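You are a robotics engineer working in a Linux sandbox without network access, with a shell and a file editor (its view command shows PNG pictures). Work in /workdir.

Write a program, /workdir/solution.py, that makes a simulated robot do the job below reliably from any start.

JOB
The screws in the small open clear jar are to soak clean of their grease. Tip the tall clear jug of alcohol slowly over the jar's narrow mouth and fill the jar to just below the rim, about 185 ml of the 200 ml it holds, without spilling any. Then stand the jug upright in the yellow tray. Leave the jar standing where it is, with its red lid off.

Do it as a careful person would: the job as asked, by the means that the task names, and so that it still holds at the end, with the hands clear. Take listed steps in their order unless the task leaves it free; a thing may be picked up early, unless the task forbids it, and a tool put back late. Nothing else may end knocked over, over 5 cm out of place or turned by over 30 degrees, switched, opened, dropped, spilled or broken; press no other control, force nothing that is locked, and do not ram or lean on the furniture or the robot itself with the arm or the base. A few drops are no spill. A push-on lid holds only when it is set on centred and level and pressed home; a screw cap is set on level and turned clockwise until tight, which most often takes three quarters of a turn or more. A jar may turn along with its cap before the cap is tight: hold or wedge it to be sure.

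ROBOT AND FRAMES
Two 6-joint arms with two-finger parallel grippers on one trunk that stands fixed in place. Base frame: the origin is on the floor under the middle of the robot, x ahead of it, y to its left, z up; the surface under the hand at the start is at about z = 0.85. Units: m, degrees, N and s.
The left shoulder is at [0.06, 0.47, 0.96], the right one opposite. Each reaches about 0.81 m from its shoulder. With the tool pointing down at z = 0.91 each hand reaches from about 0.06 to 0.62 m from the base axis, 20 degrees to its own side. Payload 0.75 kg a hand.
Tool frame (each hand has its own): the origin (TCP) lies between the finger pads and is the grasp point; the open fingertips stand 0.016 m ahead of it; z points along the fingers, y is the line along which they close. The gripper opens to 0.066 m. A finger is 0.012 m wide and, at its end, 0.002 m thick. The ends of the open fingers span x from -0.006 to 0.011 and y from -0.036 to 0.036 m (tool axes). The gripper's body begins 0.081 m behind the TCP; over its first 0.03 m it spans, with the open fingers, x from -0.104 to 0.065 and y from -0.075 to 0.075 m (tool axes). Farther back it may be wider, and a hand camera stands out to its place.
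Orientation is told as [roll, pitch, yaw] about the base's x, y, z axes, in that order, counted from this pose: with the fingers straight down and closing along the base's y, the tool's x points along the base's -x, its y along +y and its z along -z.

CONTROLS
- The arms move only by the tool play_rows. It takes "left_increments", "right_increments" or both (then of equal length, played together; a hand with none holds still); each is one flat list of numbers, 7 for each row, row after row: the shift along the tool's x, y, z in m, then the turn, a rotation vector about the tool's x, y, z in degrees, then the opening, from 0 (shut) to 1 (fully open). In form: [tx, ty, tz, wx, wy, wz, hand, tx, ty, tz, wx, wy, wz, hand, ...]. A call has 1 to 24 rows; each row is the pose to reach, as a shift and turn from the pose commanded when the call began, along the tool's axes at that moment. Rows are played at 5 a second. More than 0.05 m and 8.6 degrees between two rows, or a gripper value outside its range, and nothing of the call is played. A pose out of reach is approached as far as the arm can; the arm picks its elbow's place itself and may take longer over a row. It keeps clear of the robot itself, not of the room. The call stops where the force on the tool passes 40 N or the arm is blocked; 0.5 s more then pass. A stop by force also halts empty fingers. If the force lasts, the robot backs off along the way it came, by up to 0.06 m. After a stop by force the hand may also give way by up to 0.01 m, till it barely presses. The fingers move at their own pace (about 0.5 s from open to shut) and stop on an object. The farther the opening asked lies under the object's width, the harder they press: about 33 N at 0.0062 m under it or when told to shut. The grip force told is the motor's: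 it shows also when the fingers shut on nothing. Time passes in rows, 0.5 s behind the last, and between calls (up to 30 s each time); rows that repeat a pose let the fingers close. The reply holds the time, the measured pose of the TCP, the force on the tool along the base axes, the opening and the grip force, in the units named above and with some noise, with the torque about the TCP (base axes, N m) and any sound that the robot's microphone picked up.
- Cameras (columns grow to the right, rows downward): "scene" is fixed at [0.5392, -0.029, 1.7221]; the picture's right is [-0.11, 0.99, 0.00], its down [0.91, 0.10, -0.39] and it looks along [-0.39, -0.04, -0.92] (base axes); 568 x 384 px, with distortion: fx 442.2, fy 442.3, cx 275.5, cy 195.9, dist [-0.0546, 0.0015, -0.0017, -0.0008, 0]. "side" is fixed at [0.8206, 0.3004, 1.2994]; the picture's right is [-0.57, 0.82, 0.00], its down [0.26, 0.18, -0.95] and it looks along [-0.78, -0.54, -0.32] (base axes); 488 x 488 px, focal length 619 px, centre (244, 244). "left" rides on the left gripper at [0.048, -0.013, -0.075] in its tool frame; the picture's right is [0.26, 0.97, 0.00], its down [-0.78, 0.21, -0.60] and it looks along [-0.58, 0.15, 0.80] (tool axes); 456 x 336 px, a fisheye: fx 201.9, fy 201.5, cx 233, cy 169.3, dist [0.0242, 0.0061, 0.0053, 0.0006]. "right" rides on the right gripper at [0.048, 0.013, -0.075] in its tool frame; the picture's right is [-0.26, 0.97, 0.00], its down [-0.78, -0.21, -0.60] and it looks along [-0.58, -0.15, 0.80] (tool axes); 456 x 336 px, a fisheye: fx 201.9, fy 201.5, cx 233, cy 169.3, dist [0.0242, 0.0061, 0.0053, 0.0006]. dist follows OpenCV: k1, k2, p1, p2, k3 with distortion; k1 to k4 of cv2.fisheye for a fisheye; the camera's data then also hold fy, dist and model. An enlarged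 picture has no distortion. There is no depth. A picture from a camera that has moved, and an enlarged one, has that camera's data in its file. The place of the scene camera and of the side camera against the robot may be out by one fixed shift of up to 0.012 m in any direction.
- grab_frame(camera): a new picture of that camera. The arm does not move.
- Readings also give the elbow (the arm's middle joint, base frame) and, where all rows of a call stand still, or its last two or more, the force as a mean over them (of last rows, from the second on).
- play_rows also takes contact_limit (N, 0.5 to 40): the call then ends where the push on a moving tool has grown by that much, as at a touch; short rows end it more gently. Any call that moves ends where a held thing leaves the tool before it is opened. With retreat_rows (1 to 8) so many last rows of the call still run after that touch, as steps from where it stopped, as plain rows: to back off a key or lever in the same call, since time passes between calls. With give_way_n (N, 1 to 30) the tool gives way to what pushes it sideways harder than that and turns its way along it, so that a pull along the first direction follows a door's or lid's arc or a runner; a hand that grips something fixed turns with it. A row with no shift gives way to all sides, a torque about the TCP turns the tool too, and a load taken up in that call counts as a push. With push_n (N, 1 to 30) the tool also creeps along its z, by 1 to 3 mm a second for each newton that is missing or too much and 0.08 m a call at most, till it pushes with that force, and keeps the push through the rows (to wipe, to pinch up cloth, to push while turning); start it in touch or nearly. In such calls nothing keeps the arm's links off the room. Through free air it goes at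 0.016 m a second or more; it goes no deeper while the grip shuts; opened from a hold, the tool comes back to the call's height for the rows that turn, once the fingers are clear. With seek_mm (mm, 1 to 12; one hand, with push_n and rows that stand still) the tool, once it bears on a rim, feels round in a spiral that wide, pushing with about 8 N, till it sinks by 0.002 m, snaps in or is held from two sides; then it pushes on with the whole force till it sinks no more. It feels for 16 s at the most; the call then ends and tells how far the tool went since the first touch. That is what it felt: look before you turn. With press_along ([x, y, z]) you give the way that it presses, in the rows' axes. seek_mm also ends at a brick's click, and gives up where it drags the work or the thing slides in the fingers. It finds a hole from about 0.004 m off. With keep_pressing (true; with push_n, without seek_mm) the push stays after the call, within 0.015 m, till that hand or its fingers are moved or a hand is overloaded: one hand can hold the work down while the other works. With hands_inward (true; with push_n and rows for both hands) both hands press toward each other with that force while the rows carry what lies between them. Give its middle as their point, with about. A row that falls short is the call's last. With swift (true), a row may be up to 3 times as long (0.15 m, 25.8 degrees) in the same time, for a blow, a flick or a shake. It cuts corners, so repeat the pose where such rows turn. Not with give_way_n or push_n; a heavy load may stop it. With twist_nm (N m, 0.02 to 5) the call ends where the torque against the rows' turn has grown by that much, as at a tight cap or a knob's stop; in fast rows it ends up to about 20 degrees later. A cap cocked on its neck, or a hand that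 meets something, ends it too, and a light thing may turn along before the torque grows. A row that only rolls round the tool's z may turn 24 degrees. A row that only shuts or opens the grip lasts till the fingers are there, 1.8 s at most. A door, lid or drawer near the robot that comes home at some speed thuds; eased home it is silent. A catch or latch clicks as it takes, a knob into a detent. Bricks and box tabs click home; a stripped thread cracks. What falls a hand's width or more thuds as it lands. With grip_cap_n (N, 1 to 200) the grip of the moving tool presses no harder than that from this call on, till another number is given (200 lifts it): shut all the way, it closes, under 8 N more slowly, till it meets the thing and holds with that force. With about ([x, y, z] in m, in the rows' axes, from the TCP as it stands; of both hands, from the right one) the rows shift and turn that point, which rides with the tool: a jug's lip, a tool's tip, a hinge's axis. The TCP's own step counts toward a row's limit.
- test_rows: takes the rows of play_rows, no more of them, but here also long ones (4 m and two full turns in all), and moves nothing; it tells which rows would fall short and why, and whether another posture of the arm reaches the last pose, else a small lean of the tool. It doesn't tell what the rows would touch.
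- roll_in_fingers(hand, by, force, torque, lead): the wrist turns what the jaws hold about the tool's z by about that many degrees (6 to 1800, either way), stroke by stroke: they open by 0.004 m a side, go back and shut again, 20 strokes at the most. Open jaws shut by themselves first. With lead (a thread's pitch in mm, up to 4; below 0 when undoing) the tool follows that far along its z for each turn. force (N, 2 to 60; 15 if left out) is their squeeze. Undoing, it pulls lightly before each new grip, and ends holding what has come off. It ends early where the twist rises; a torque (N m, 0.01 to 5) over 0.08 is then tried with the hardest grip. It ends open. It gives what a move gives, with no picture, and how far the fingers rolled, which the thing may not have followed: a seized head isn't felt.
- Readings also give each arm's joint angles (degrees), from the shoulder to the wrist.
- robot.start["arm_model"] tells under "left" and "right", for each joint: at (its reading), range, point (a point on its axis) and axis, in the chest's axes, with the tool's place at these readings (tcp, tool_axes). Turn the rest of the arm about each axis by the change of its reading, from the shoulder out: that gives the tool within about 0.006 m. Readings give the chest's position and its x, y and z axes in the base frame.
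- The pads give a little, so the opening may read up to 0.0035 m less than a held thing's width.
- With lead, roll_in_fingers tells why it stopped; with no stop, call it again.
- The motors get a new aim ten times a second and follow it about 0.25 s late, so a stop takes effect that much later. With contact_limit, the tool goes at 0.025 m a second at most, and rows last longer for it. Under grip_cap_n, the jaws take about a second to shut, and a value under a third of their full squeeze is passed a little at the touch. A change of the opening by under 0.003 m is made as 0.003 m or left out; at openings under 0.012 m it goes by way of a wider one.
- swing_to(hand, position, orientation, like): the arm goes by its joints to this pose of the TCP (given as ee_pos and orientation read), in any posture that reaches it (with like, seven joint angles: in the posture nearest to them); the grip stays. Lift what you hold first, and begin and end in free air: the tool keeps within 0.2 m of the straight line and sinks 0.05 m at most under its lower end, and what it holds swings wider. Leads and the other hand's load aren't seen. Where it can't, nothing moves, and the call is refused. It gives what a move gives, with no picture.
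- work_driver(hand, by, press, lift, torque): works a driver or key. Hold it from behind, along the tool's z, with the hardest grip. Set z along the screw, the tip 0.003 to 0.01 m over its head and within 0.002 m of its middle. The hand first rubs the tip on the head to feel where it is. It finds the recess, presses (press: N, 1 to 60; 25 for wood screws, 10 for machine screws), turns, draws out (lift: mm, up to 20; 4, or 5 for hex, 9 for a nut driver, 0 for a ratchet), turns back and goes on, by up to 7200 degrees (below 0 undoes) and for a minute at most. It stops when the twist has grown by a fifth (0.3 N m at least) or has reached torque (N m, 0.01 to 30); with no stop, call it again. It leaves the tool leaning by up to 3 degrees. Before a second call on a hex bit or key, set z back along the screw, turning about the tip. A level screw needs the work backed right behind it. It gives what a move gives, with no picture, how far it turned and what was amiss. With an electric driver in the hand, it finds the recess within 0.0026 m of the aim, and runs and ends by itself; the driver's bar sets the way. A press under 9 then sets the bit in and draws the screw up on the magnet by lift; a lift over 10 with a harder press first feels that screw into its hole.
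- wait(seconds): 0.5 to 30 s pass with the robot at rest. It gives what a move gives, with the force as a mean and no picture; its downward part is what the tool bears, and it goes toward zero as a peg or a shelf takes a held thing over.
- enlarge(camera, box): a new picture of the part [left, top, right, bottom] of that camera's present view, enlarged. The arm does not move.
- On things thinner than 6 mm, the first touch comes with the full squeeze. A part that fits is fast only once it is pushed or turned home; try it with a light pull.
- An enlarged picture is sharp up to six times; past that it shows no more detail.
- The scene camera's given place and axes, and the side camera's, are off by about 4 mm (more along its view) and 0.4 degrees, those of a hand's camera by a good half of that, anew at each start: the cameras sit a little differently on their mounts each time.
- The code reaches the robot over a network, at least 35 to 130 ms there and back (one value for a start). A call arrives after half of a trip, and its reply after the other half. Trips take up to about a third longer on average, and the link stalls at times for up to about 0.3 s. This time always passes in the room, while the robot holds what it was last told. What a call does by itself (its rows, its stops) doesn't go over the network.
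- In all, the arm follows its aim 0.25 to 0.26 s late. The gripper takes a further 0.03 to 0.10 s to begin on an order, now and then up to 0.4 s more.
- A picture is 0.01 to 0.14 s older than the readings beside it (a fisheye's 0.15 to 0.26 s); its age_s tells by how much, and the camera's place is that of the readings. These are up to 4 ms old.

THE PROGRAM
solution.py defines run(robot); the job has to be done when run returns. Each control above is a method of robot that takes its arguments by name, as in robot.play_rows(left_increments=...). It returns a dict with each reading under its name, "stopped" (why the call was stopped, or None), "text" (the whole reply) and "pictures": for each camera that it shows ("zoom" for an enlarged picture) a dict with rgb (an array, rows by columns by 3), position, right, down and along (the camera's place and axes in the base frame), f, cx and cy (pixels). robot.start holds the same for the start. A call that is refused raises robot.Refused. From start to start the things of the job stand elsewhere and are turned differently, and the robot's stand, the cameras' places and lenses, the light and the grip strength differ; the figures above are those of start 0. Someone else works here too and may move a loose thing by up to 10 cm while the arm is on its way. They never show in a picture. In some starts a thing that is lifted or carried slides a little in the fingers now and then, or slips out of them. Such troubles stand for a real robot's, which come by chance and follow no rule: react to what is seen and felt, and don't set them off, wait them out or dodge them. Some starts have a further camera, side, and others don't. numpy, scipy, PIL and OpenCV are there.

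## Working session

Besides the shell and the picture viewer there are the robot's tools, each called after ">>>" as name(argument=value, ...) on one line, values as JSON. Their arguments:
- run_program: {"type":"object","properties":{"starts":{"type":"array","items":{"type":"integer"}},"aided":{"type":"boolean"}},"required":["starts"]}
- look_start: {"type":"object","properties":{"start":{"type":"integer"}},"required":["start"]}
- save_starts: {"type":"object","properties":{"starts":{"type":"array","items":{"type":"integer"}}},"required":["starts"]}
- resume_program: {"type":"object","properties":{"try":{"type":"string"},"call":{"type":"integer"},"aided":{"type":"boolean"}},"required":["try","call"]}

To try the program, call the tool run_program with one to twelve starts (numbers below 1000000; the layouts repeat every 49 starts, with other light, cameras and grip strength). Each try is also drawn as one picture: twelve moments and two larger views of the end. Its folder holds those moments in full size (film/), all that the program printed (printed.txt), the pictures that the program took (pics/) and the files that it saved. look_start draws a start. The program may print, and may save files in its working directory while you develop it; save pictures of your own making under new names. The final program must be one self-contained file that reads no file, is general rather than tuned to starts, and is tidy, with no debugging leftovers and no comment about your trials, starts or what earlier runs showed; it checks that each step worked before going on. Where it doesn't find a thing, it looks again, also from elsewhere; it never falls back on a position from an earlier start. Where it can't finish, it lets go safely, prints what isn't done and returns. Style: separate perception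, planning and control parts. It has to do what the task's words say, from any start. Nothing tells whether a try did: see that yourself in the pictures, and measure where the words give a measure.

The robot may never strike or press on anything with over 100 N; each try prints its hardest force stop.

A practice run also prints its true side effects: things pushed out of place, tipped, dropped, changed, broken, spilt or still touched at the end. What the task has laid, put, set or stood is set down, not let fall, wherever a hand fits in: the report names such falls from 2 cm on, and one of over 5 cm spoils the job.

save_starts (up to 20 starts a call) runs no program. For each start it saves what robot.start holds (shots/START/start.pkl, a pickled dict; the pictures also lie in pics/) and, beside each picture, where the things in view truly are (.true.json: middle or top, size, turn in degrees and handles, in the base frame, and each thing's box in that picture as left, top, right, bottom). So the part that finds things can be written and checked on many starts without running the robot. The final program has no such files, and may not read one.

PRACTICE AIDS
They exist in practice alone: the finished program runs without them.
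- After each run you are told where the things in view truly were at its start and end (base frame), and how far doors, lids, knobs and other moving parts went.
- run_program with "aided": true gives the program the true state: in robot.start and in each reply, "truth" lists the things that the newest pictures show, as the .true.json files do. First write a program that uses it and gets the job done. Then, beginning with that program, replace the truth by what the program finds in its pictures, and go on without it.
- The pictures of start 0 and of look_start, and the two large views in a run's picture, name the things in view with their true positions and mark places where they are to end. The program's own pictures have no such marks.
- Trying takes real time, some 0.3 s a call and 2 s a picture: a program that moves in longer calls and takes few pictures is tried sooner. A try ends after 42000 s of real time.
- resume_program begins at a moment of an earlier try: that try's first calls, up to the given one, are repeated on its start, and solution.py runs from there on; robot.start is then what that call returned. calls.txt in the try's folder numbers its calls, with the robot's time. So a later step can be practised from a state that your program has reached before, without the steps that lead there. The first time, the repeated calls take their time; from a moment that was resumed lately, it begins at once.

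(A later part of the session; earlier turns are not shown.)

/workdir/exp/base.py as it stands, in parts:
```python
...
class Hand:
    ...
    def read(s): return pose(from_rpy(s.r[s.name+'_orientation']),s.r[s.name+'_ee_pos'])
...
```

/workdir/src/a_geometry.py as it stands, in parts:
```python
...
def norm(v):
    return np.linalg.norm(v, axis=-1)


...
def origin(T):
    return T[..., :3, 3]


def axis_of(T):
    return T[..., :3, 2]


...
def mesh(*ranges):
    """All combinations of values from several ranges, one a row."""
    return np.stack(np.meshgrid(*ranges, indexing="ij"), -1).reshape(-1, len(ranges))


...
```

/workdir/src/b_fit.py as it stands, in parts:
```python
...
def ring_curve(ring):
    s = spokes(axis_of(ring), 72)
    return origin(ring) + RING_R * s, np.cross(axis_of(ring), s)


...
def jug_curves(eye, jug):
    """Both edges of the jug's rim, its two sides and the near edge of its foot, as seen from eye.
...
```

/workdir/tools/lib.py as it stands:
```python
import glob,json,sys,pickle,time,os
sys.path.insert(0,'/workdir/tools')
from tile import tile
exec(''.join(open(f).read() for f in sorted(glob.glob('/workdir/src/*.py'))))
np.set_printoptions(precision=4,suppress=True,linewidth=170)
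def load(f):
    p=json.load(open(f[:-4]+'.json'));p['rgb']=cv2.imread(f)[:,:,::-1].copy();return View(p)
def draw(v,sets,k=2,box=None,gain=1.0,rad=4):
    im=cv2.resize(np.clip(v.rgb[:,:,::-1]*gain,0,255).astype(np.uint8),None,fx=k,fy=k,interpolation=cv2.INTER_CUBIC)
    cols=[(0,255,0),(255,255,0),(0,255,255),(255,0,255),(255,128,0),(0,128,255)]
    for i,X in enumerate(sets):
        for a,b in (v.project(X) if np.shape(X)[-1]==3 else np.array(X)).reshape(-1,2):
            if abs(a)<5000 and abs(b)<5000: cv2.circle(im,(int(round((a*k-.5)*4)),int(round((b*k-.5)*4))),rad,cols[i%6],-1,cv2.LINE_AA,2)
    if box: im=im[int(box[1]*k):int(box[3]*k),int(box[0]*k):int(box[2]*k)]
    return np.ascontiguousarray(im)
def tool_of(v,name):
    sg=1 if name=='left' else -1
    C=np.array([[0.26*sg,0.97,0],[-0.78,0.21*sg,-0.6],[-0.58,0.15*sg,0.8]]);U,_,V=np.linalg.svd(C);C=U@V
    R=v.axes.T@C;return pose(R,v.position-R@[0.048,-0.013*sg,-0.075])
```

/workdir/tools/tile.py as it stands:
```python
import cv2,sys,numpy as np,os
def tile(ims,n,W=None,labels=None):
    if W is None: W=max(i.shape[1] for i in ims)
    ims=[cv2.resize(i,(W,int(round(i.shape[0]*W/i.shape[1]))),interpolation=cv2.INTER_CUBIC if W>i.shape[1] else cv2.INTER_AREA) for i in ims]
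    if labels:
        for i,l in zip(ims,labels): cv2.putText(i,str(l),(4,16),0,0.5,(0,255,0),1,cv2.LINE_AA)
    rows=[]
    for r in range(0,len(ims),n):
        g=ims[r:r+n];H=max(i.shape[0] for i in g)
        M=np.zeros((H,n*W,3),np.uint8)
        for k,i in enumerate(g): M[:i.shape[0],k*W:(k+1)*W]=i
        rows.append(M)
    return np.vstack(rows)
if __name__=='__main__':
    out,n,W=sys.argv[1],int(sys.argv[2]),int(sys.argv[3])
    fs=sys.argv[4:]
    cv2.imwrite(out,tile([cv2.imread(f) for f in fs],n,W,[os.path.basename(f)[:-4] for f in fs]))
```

View /workdir/my/a.png

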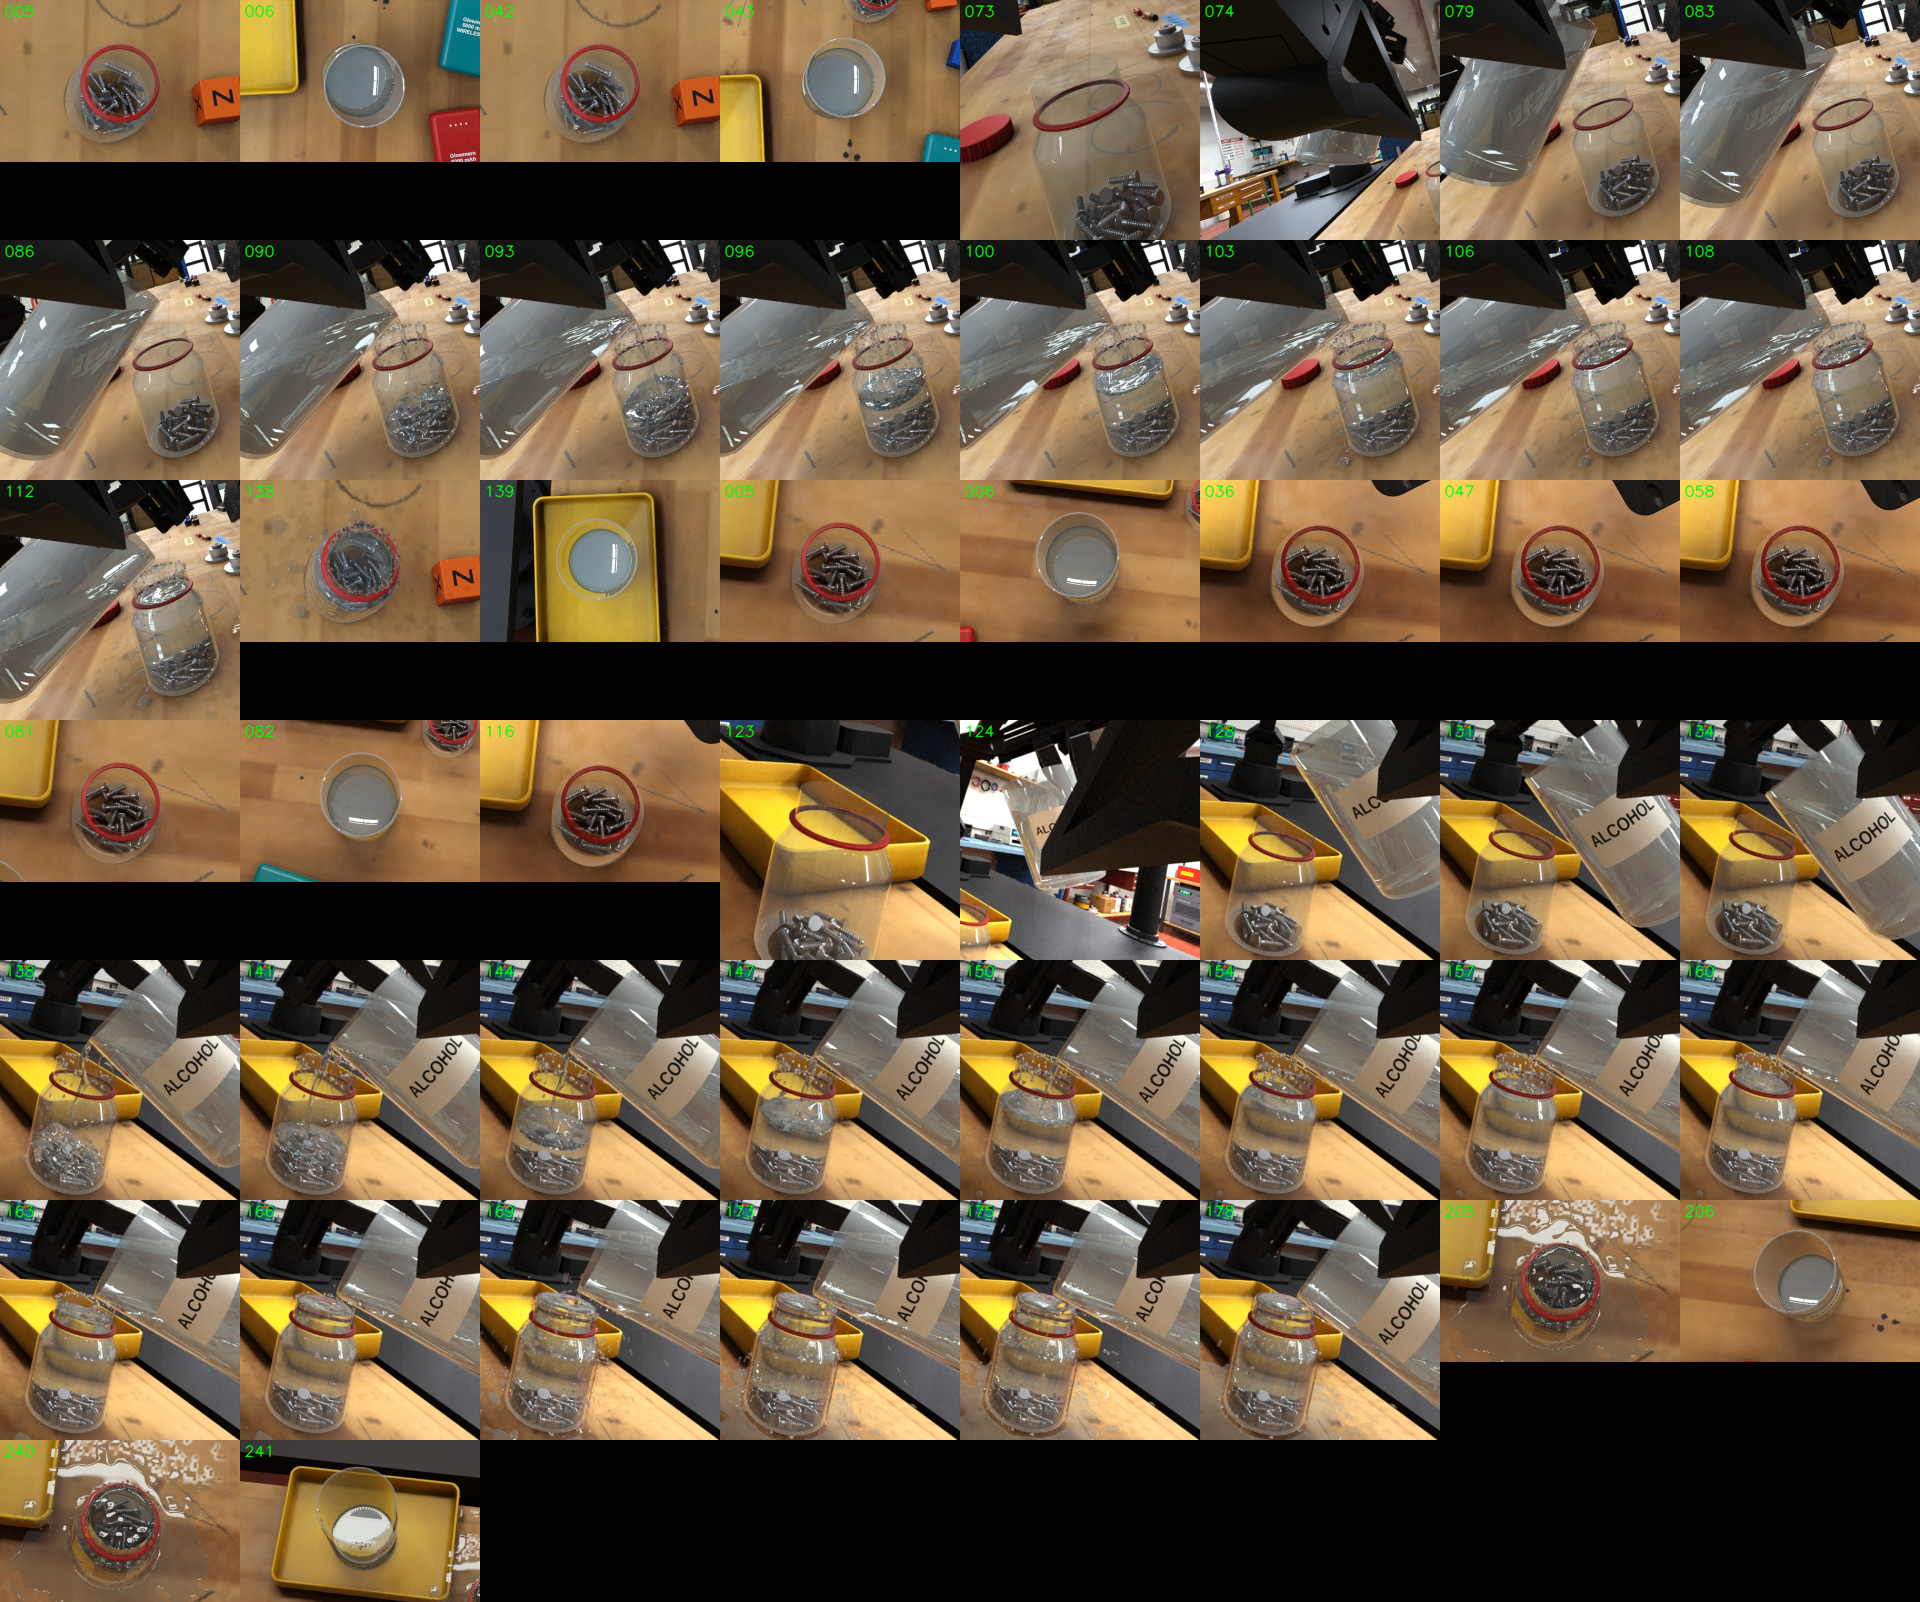

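```bash
cd /workdir && cat > tools/runs.py <<'E'
exec(open('/workdir/tools/lib.py').read())
def entries(run):
    """saved entries, each with the file of the last picture taken before it"""
    S=pickle.load(open(f'/workdir/runs/{run}/save.pkl','rb'))
    calls=[l for l in open(f'/workdir/runs/{run}/calls.txt').read().splitlines()]
    return S,calls
E
head -30 runs/008_start2/calls.txt | cut -c1-100; ls runs/008_start2/pics/*.png | head -20 | xargs -n1 basename | tr '\n' ' '
```

```text
1 2.2 s play_rows
2 5.3 s play_rows
3 5.4 s grab_frame
4 5.6 s enlarge
5 6.2 s enlarge
6 10.9 s play_rows
7 10.9 s grab_frame
8 12.7 s play_rows
9 12.8 s grab_frame
10 15.4 s play_rows
11 15.5 s grab_frame
12 16.5 s play_rows
13 16.6 s grab_frame
14 18.0 s play_rows
15 19.4 s play_rows
16 19.5 s grab_frame
17 21.2 s play_rows
18 21.2 s grab_frame
19 23.2 s play_rows
20 23.3 s grab_frame
21 28.9 s play_rows
22 28.9 s grab_frame
23 32.1 s play_rows
24 35.3 s play_rows
25 35.4 s grab_frame
26 35.5 s enlarge
27 35.5 s enlarge
28 38.0 s play_rows
29 38.1 s grab_frame
30 38.2 s grab_frame
000_left.png 000_right.png 000_scene.png 000_side.png 004_scene.png 005_zoom.png 006_zoom.png 009_right.png 011_right.png 013_right.png 016_right.png 019_right.png 021_right.png 024_right.png 027_right.png 031_left.png 032_zoom.png 033_zoom.png 035_right.png 036_right.png 
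```

```bash
cd /workdir && cat > tools/runs.py <<'E'
exec(open('/workdir/tools/lib.py').read())
def entries(run):
    """saved entries; e['pic'](k) gives the file of the k-th last picture before it"""
    S=pickle.load(open(f'/workdir/runs/{run}/save.pkl','rb'))
    calls=[l.split() for l in open(f'/workdir/runs/{run}/calls.txt').read().splitlines()]
    nums=[int(c[0]) for c in calls if c[-1] in('grab_frame','enlarge')]
    files=[f for f in sorted(glob.glob(f'/workdir/runs/{run}/pics/*.png')) if not os.path.basename(f).startswith('000')]
    for e in S: e['files']=[f for n,f in zip(nums,files) if n<=e['n']][::-1]
    return S
E
cat > my/u1.py <<'E'
exec(open('tools/runs.py').read())
ims=[]
for run,ks in (('008_start0',(2,6)),('008_start2',(2,6)),('008_start3',(2,6))):
    S=entries(run);M=[e for e in S if e['kind']=='measure']
    for k in ks:
        e=M[k];v=load(e['files'][0]);J=[x for x in S if x['kind']=='fit_jug' and x['n']==e['n']][-1]
        im=draw(v,[jug_curves(v.position,J['fit'])[0],ring_curve(e['ring'])[0]],k=3,gain=170/np.percentile(v.rgb,85),rad=6)[::-1,::-1]
        ims.append(im[:1100])
        print(run,k,norm(v.position-origin(e['ring'])),axis_of(e['ring']))
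cv2.imwrite('my/a.png',tile([ims[0],ims[1],ims[3],ims[5]],2,1000))
E
python my/u1.py
```

```text
008_start0 2 0.28452747264996564 [ 0.0129 -0.0035  0.9999]
008_start0 6 0.28397782889042317 [ 0.0128 -0.0029  0.9999]
008_start2 2 0.3155987112294556 [-0.0756 -0.0727  0.9945]
008_start2 6 0.315350136101005 [-0.0759 -0.0727  0.9945]
008_start3 2 0.23394946310280865 [-0.0607 -0.0239  0.9979]
008_start3 6 0.23317959761796547 [-0.0613 -0.0259  0.9978]
```

View /workdir/my/a.png

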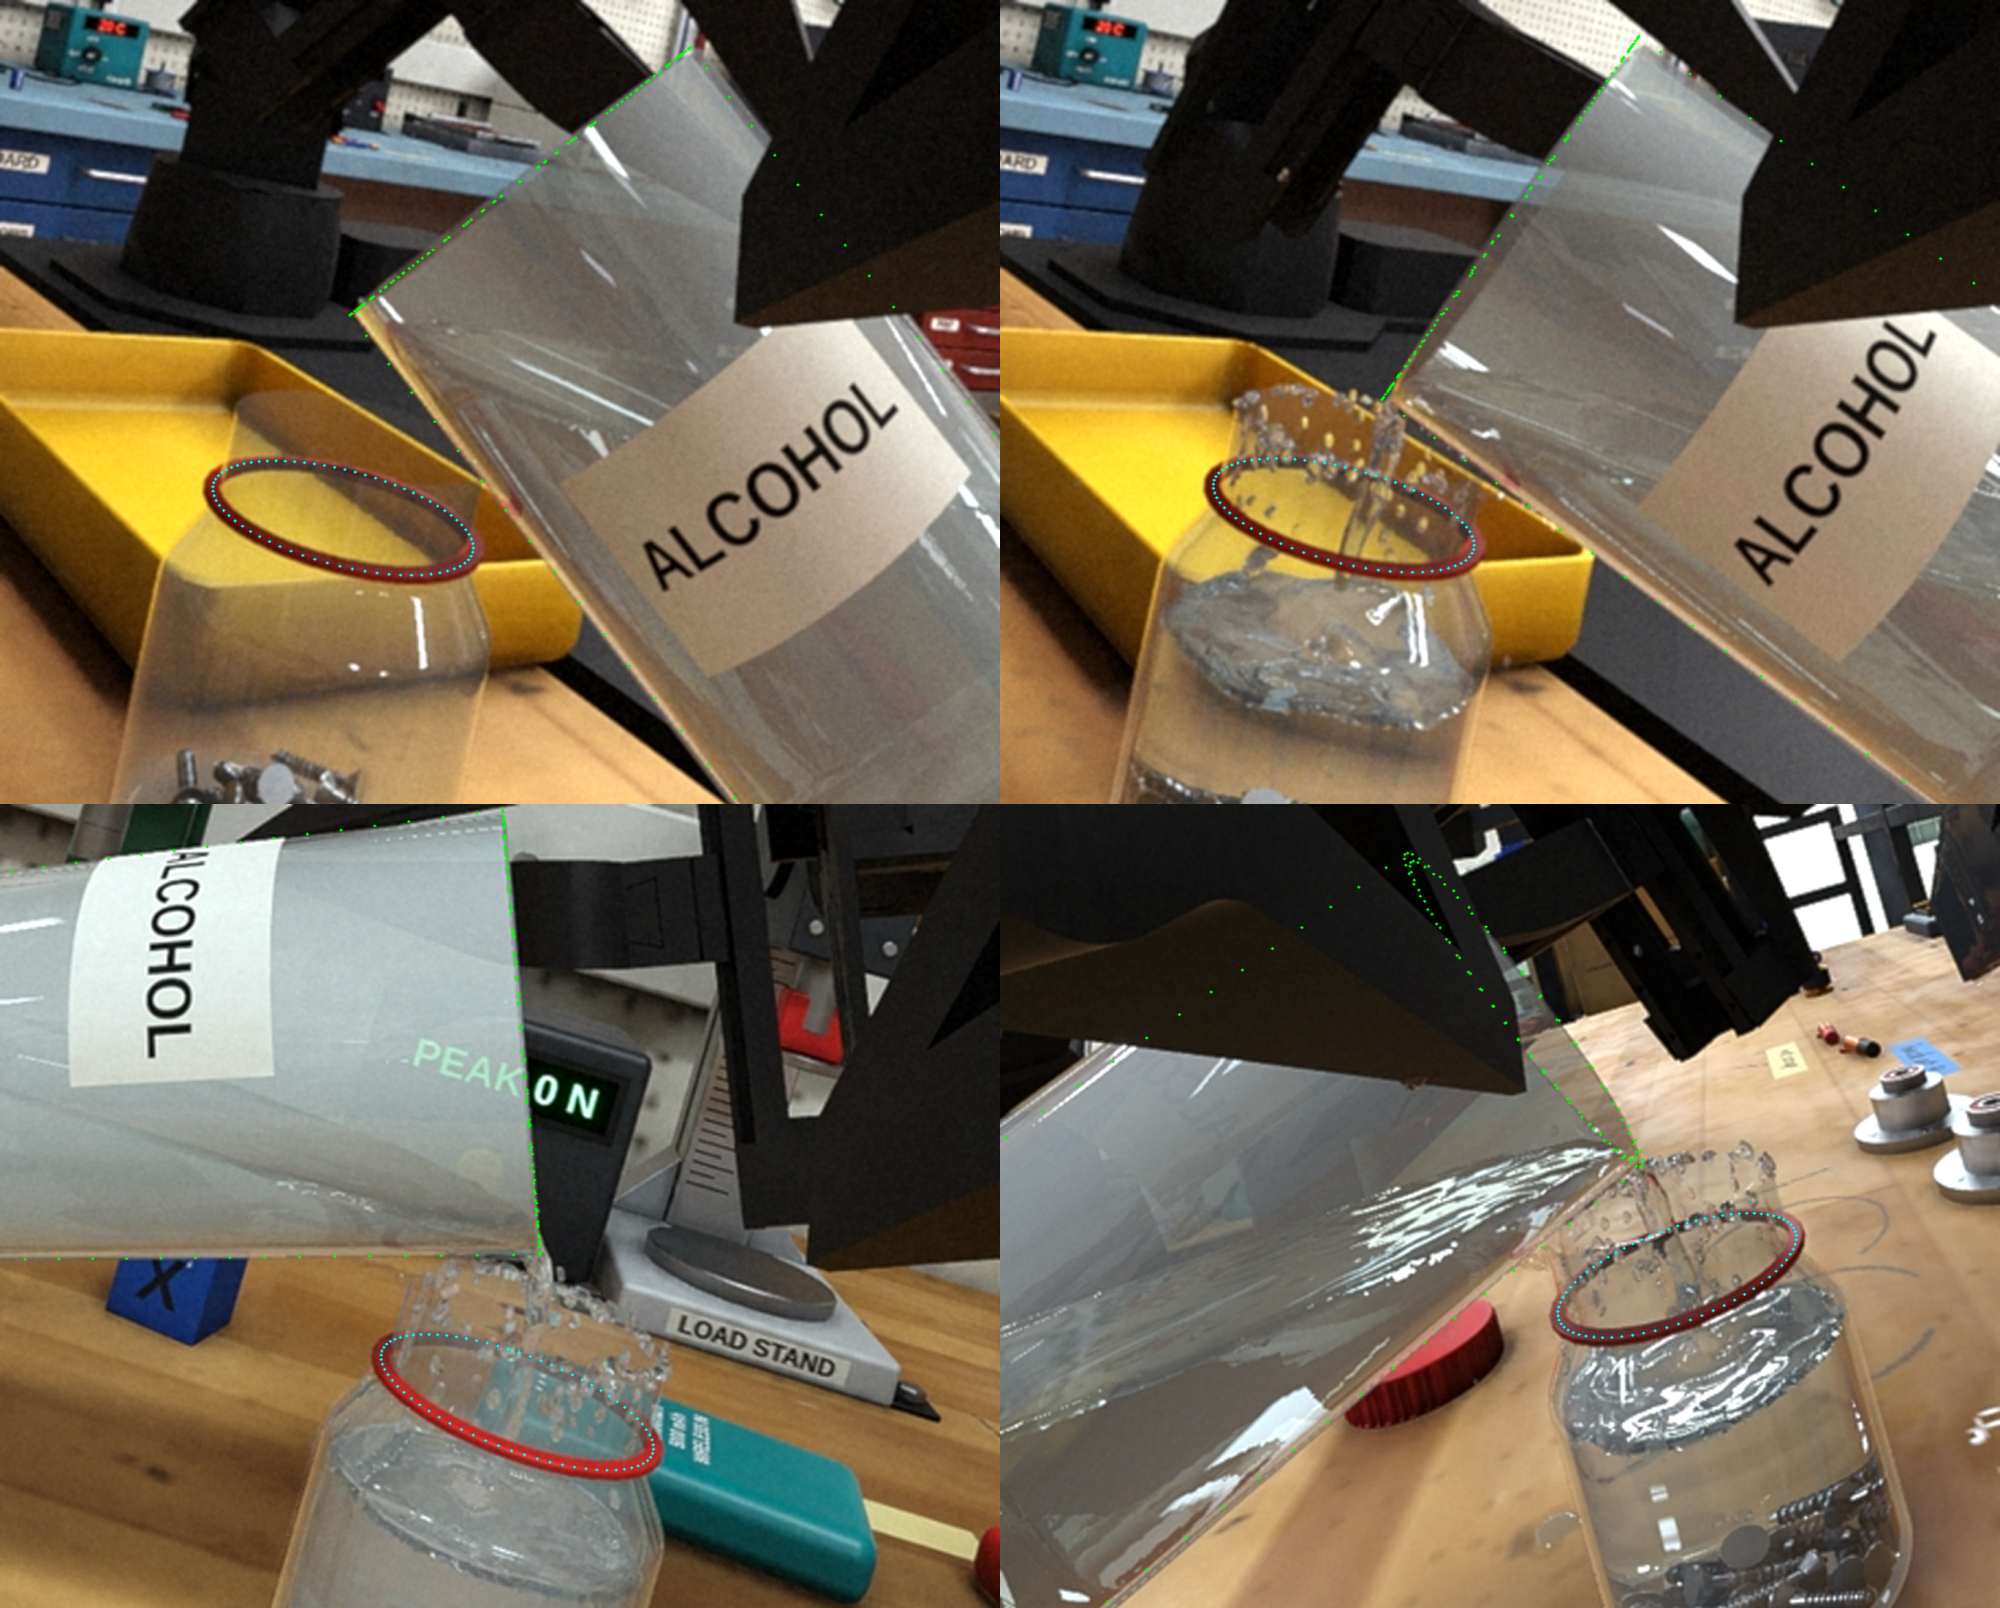

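```bash
cd /workdir && for s in 2 3 0; do echo == $s; awk '/locate/{p=1} p&&/follow/{print}' runs/008_start$s/log.txt | cut -c1-90 | head -$([ $s = 2 ] && echo 26 || echo 14); done; grep follow runs/008_start2/log.txt | head -10 | cut -c1-90;  grep follow runs/008_start3/log.txt | head -28 | tail -24| cut -c1-90
```

```text
== 2
 38.0 #28 follow right n 8 err [ 4.3 -1.4 -0.8] 0.7 ease 11 z 1.0055 (0.01s)
 40.5 #32 follow right n 8 err [0.6 1.5 2.6] 0.6 ease 13 z 0.9963 (0.02s)
 42.1 #35 follow right n 4 err [-0.   0.3 -5.4] 0.7 ease 14 z 0.9874 (0.01s)
 47.8 #38 follow right n 24 err [ 0.2 -0.2 -1.6] 0.6 ease 16 z 0.9931 (0.06s)
 50.0 #41 follow right n 7 err [ 1.  -0.3 -1.4] 0.5 ease 27 z 0.9949 (0.04s)
 52.2 #44 follow right n 7 err [-0.6 -0.   0.7] 0.4 ease 28 z 0.9976 (0.04s)
 54.4 #47 follow right n 7 err [ 0.1 -0.6  2.1] 0.1 ease 27 z 1.0003 (0.04s)
 56.4 #50 follow right n 6 err [ 1.3 -0.5  3. ] 0.4 ease 28 z 1.0029 (0.04s)
 58.4 #53 follow right n 6 err [-2.2  0.7  2.3] 0.6 ease 28 z 1.0032 (0.03s)
 60.4 #56 follow right n 6 err [-0.4  0.5  3.2] 0.3 ease 28 z 1.0051 (0.03s)
 62.5 #59 follow right n 6 err [-0.2 -0.2  1.4] 0.5 ease 28 z 1.0045 (0.03s)
 64.4 #64 follow right n 4 err [-2.6 -0.3  6.5] 0.6 ease 27 z 1.0097 (0.03s)
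 68.4 #67 follow right n 15 err [-0.1 -1.4 -0.8] 0.7 ease 11 z 1.0613 (0.05s)
 71.6 #69 follow left n 13 err [-2.5  1.7  4. ] 1.0 ease 40 z 1.0767 (0.03s)
 74.8 #70 follow left n 13 err [-1.4 -1.8  4.2] 1.8 ease 14 z 1.1545 (0.03s)
 78.3 #72 follow right n 13 err [1.6 1.3 4.2] 1.0 ease 11 z 1.0347 (0.04s)
 81.6 #74 follow right n 13 err [-2.   1.1  0.8] 0.5 ease 37 z 0.9887 (0.03s)
 83.6 #78 follow right n 5 err [ 0.8 -1.6  2. ] 0.4 ease 53 z 0.9600 (0.02s)
 85.1 #80 follow right n 4 err [0.5 0.8 0.1] 0.2 ease 57 z 0.9522 (0.01s)
 86.5 #81 follow right n 4 err [ 1.   0.7 -1.3] 0.5 ease 56 z 0.9428 (0.02s)
 87.8 #82 follow right n 4 err [1.3 0.2 0.5] 0.4 ease 55 z 0.9366 (0.02s)
 89.2 #83 follow right n 4 err [1.9 2.  8.3] 0.9 ease 53 z 0.9365 (0.02s)
 94.3 #86 follow right n 9 err [-0.6 -1.5 -1.8] 0.4 ease 53 z 0.9812 (0.03s)
 95.9 #87 follow right n 5 err [0.5 1.8 0.9] 0.2 ease 45 z 1.0362 (0.02s)
100.1 #88 follow right n 18 err [-3.8 -0.6  3. ] 1.3 ease 14 z 1.1533 (0.05s)
== 3
 91.7 #62 follow left n 7 err [-1.7 -0.7  2.1] 0.5 ease 30 z 1.0128 (0.01s)
 96.1 #66 follow left n 16 err [ 1.1 -0.3  2.3] 0.3 ease 30 z 1.0017 (0.04s)
 98.1 #69 follow left n 5 err [ 0.2 -0.4  0.7] 0.7 ease 29 z 0.9951 (0.02s)
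104.0 #72 follow left n 24 err [-0.6  0.2 -0.8] 0.5 ease 28 z 0.9936 (0.08s)
106.5 #75 follow left n 7 err [-0.4  0.1 -0.8] 0.3 ease 27 z 0.9934 (0.04s)
108.9 #78 follow left n 7 err [ 0.5 -0.4  0. ] 0.3 ease 26 z 0.9944 (0.03s)
111.3 #81 follow left n 7 err [0.4 0.1 0.3] 0.3 ease 26 z 0.9955 (0.04s)
113.6 #84 follow left n 6 err [-0.5  0.1  1.6] 0.4 ease 25 z 0.9984 (0.03s)
115.9 #87 follow left n 6 err [-0.4  0.3 -1.9] 0.2 ease 25 z 0.9956 (0.03s)
118.1 #92 follow left n 4 err [ 0.8  0.3 -4.1] 0.4 ease 25 z 0.9933 (0.02s)
121.9 #95 follow left n 13 err [0.6 1.1 4.5] 0.7 ease 28 z 1.0762 (0.05s)
125.9 #97 follow right n 15 err [-2.9 -3.6  0.8] 0.5 ease 18 z 1.1228 (0.03s)
129.5 #98 follow right n 15 err [-1.9 -1.9  2.3] 0.8 ease 14 z 1.1526 (0.04s)
134.0 #100 follow left n 17 err [-3.  -2.1  1.1] 0.8 ease 23 z 1.0004 (0.04s)
== 0
172.8 #104 follow right n 6 err [ 0.3 -2.4  5.5] 0.9 ease 13 z 1.0188 (0.01s)
175.3 #108 follow right n 8 err [0.6 0.6 1.5] 0.2 ease 19 z 1.0009 (0.03s)
177.1 #111 follow right n 5 err [-0.2  1.5 -3.7] 0.3 ease 21 z 0.9919 (0.02s)
182.4 #114 follow right n 21 err [-0.2 -0.6 -0.7] 0.2 ease 25 z 0.9969 (0.08s)
184.7 #117 follow right n 7 err [-1.1  0.1  4. ] 0.5 ease 30 z 0.9968 (0.04s)
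186.9 #120 follow right n 7 err [ 0.5 -1.9  1.8] 0.3 ease 32 z 0.9947 (0.04s)
189.1 #123 follow right n 7 err [-0.8  0.8  2.1] 0.5 ease 34 z 0.9951 (0.03s)
190.5 #126 follow right n 3 err [-2.2 -0.2 -1. ] 0.5 ease 35 z 0.9928 (0.02s)
192.5 #129 follow right n 6 err [-0.3 -1.6 -0.3] 0.3 ease 36 z 0.9950 (0.03s)
194.6 #132 follow right n 6 err [-0.8  0.3  1.3] 0.3 ease 36 z 0.9964 (0.03s)
196.6 #135 follow right n 6 err [0.1 0.6 0.8] 0.3 ease 37 z 0.9969 (0.03s)
198.6 #138 follow right n 6 err [ 0.4 -0.4  0.5] 0.4 ease 37 z 0.9990 (0.03s)
200.4 #141 follow right n 5 err [-0.6  0.9 -1.1] 0.4 ease 38 z 1.0007 (0.03s)
202.3 #144 follow right n 5 err [-0.3  1.3 -0.3] 0.3 ease 39 z 1.0052 (0.03s)
  2.2 #1 follow left n 8 err [-5.2  0.5  3.2] 1.3 ease 14 z 1.1535 (0.01s)
  5.3 #2 follow right n 13 err [-4.5 -0.6  2.4] 1.2 ease 14 z 1.1527 (0.01s)
 10.9 #6 follow right n 15 err [-1.7  5.7 -5.8] 0.8 ease 14 z 1.0221 (0.01s)
 12.7 #8 follow right n 5 err [ 0.2 -0.2  0.3] 0.7 ease 51 z 0.9956 (0.00s)
 15.4 #10 follow right n 10 err [2.  0.3 0.7] 0.5 ease 52 z 0.9388 (0.01s)
 16.5 #12 follow right n 2 err [-1.9  1.8 -0.3] 0.6 ease 55 z 0.9366 (0.00s)
 21.2 #17 follow right n 5 err [-3.1 -0.4 -6.5] 1.3 ease 55 z 0.9508 (0.00s)
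 23.2 #19 follow right n 7 err [ 0.7 -1.1 -0.4] 0.2 ease 51 z 0.9818 (0.01s)
 28.9 #21 follow right n 24 err [-0.3 -1.6  0.3] 0.8 ease 11 z 1.0626 (0.01s)
 32.1 #23 follow left n 13 err [ 1.  -5.4 -5.3] 1.3 ease 14 z 1.0726 (0.01s)
 19.5 #10 follow right n 9 err [ 1.7 -0.5 -0.8] 0.7 ease 51 z 0.9409 (0.00s)
 24.6 #15 follow right n 5 err [-3.4  0.5 -6.3] 1.4 ease 55 z 0.9561 (0.02s)
 26.9 #17 follow right n 7 err [-0.2 -0.4 -0.5] 0.2 ease 50 z 0.9875 (0.01s)
 32.3 #19 follow right n 22 err [ 0.8  1.1 -0.3] 0.5 ease 6 z 0.9920 (0.01s)
 34.1 #21 follow right n 5 err [ 1.3 -1.8 -5. ] 0.5 ease 6 z 0.9576 (0.00s)
 35.7 #23 follow right n 4 err [-0.9  0.5  2.8] 0.6 ease 12 z 0.9527 (0.00s)
 37.2 #24 follow right n 4 err [-0.5  0.7  3.6] 0.7 ease 13 z 0.9455 (0.00s)
 38.6 #25 follow right n 4 err [ 1.9 -0.6  6.6] 1.0 ease 15 z 0.9405 (0.00s)
 40.1 #26 follow right n 4 err [ 1.6 -0.4 14.5] 1.4 ease 16 z 0.9404 (0.00s)
 45.2 #29 follow right n 9 err [ 0.6 -1.3  8.4] 0.9 ease 7 z 1.0002 (0.01s)
 47.0 #30 follow right n 6 err [-1.2  0.7  1.7] 0.7 ease 7 z 1.0742 (0.00s)
 50.3 #31 follow right n 13 err [-2.  -2.7  2.9] 0.5 ease 8 z 1.1582 (0.01s)
 53.6 #32 follow right n 13 err [-2.1 -2.1  1.6] 0.9 ease 14 z 1.1519 (0.01s)
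 58.8 #36 follow left n 13 err [-2.9 -9.6 -4.5] 1.0 ease 14 z 1.1229 (0.01s)
 62.0 #37 follow left n 13 err [-2.3 -2.1 -1.4] 0.6 ease 32 z 1.0549 (0.01s)
 64.5 #39 follow left n 7 err [ 1.8 -0.6  1.1] 0.4 ease 30 z 1.0002 (0.01s)
 67.2 #41 follow left n 9 err [-2.4  0.4 -1.3] 0.3 ease 30 z 0.9454 (0.01s)
 68.5 #43 follow left n 2 err [ 0.6  1.4 -0.7] 0.5 ease 37 z 0.9422 (0.00s)
 69.7 #45 follow left n 2 err [ 1.6 -1.2  1. ] 0.4 ease 37 z 0.9450 (0.01s)
 74.8 #50 follow left n 5 err [ -1.3   2.1 -11.4] 1.6 ease 33 z 0.9578 (0.00s)
 77.4 #52 follow left n 8 err [-0.7 -0.4 -0.1] 0.4 ease 28 z 0.9935 (0.01s)
 81.0 #54 follow left n 13 err [2.4 1.4 1.8] 1.0 ease 17 z 1.0733 (0.01s)
 84.9 #56 follow right n 15 err [ 0.2  8.5 -6.1] 1.5 ease 14 z 1.1178 (0.01s)
 88.5 #57 follow right n 15 err [-0.7  2.1 -1.4] 0.3 ease 19 z 0.9983 (0.01s)
```

```bash
cd /workdir && ls runs/008_start0/pics/*left.png runs/008_start3/pics/*right.png | tr '\n' ' '; python - <<'E'
exec(open('/workdir/tools/runs.py').read())
ims=[]
fs=sorted(glob.glob('runs/008_start0/pics/*left.png'))[1:3]+sorted(glob.glob('runs/008_start3/pics/*right.png'))[-1:]+sorted(glob.glob('runs/008_start2/pics/*left.png'))[-1:]
for f in fs:
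    v=load(f);n='left' if 'left' in f else 'right';T=tool_of(v,n);sg=1 if n=='left' else -1
    g=mesh(np.arange(-10,41,8.),np.arange(-32,41,8.))
    d=np.stack([-np.tan(np.radians(g[:,0])),sg*np.tan(np.radians(g[:,1])),np.ones(len(g))],1)
    P=v.position+d@T[:3,:3].T
    ims.append(draw(v,[P,P[g[:,1]==8],P[g[:,0]==22]],k=2,rad=10)[::-1,::-1])
cv2.imwrite('my/a.png',tile(ims,2,900))
E
```

```text
runs/008_start0/pics/000_left.png runs/008_start0/pics/031_left.png runs/008_start0/pics/042_left.png runs/008_start0/pics/053_left.png runs/008_start0/pics/111_left.png runs/008_start0/pics/122_left.png runs/008_start3/pics/000_right.png runs/008_start3/pics/009_right.png runs/008_start3/pics/011_right.png runs/008_start3/pics/013_right.png runs/008_start3/pics/017_right.png runs/008_start3/pics/019_right.png runs/008_start3/pics/022_right.png runs/008_start3/pics/025_right.png runs/008_start3/pics/027_right.png runs/008_start3/pics/072_right.png 
```

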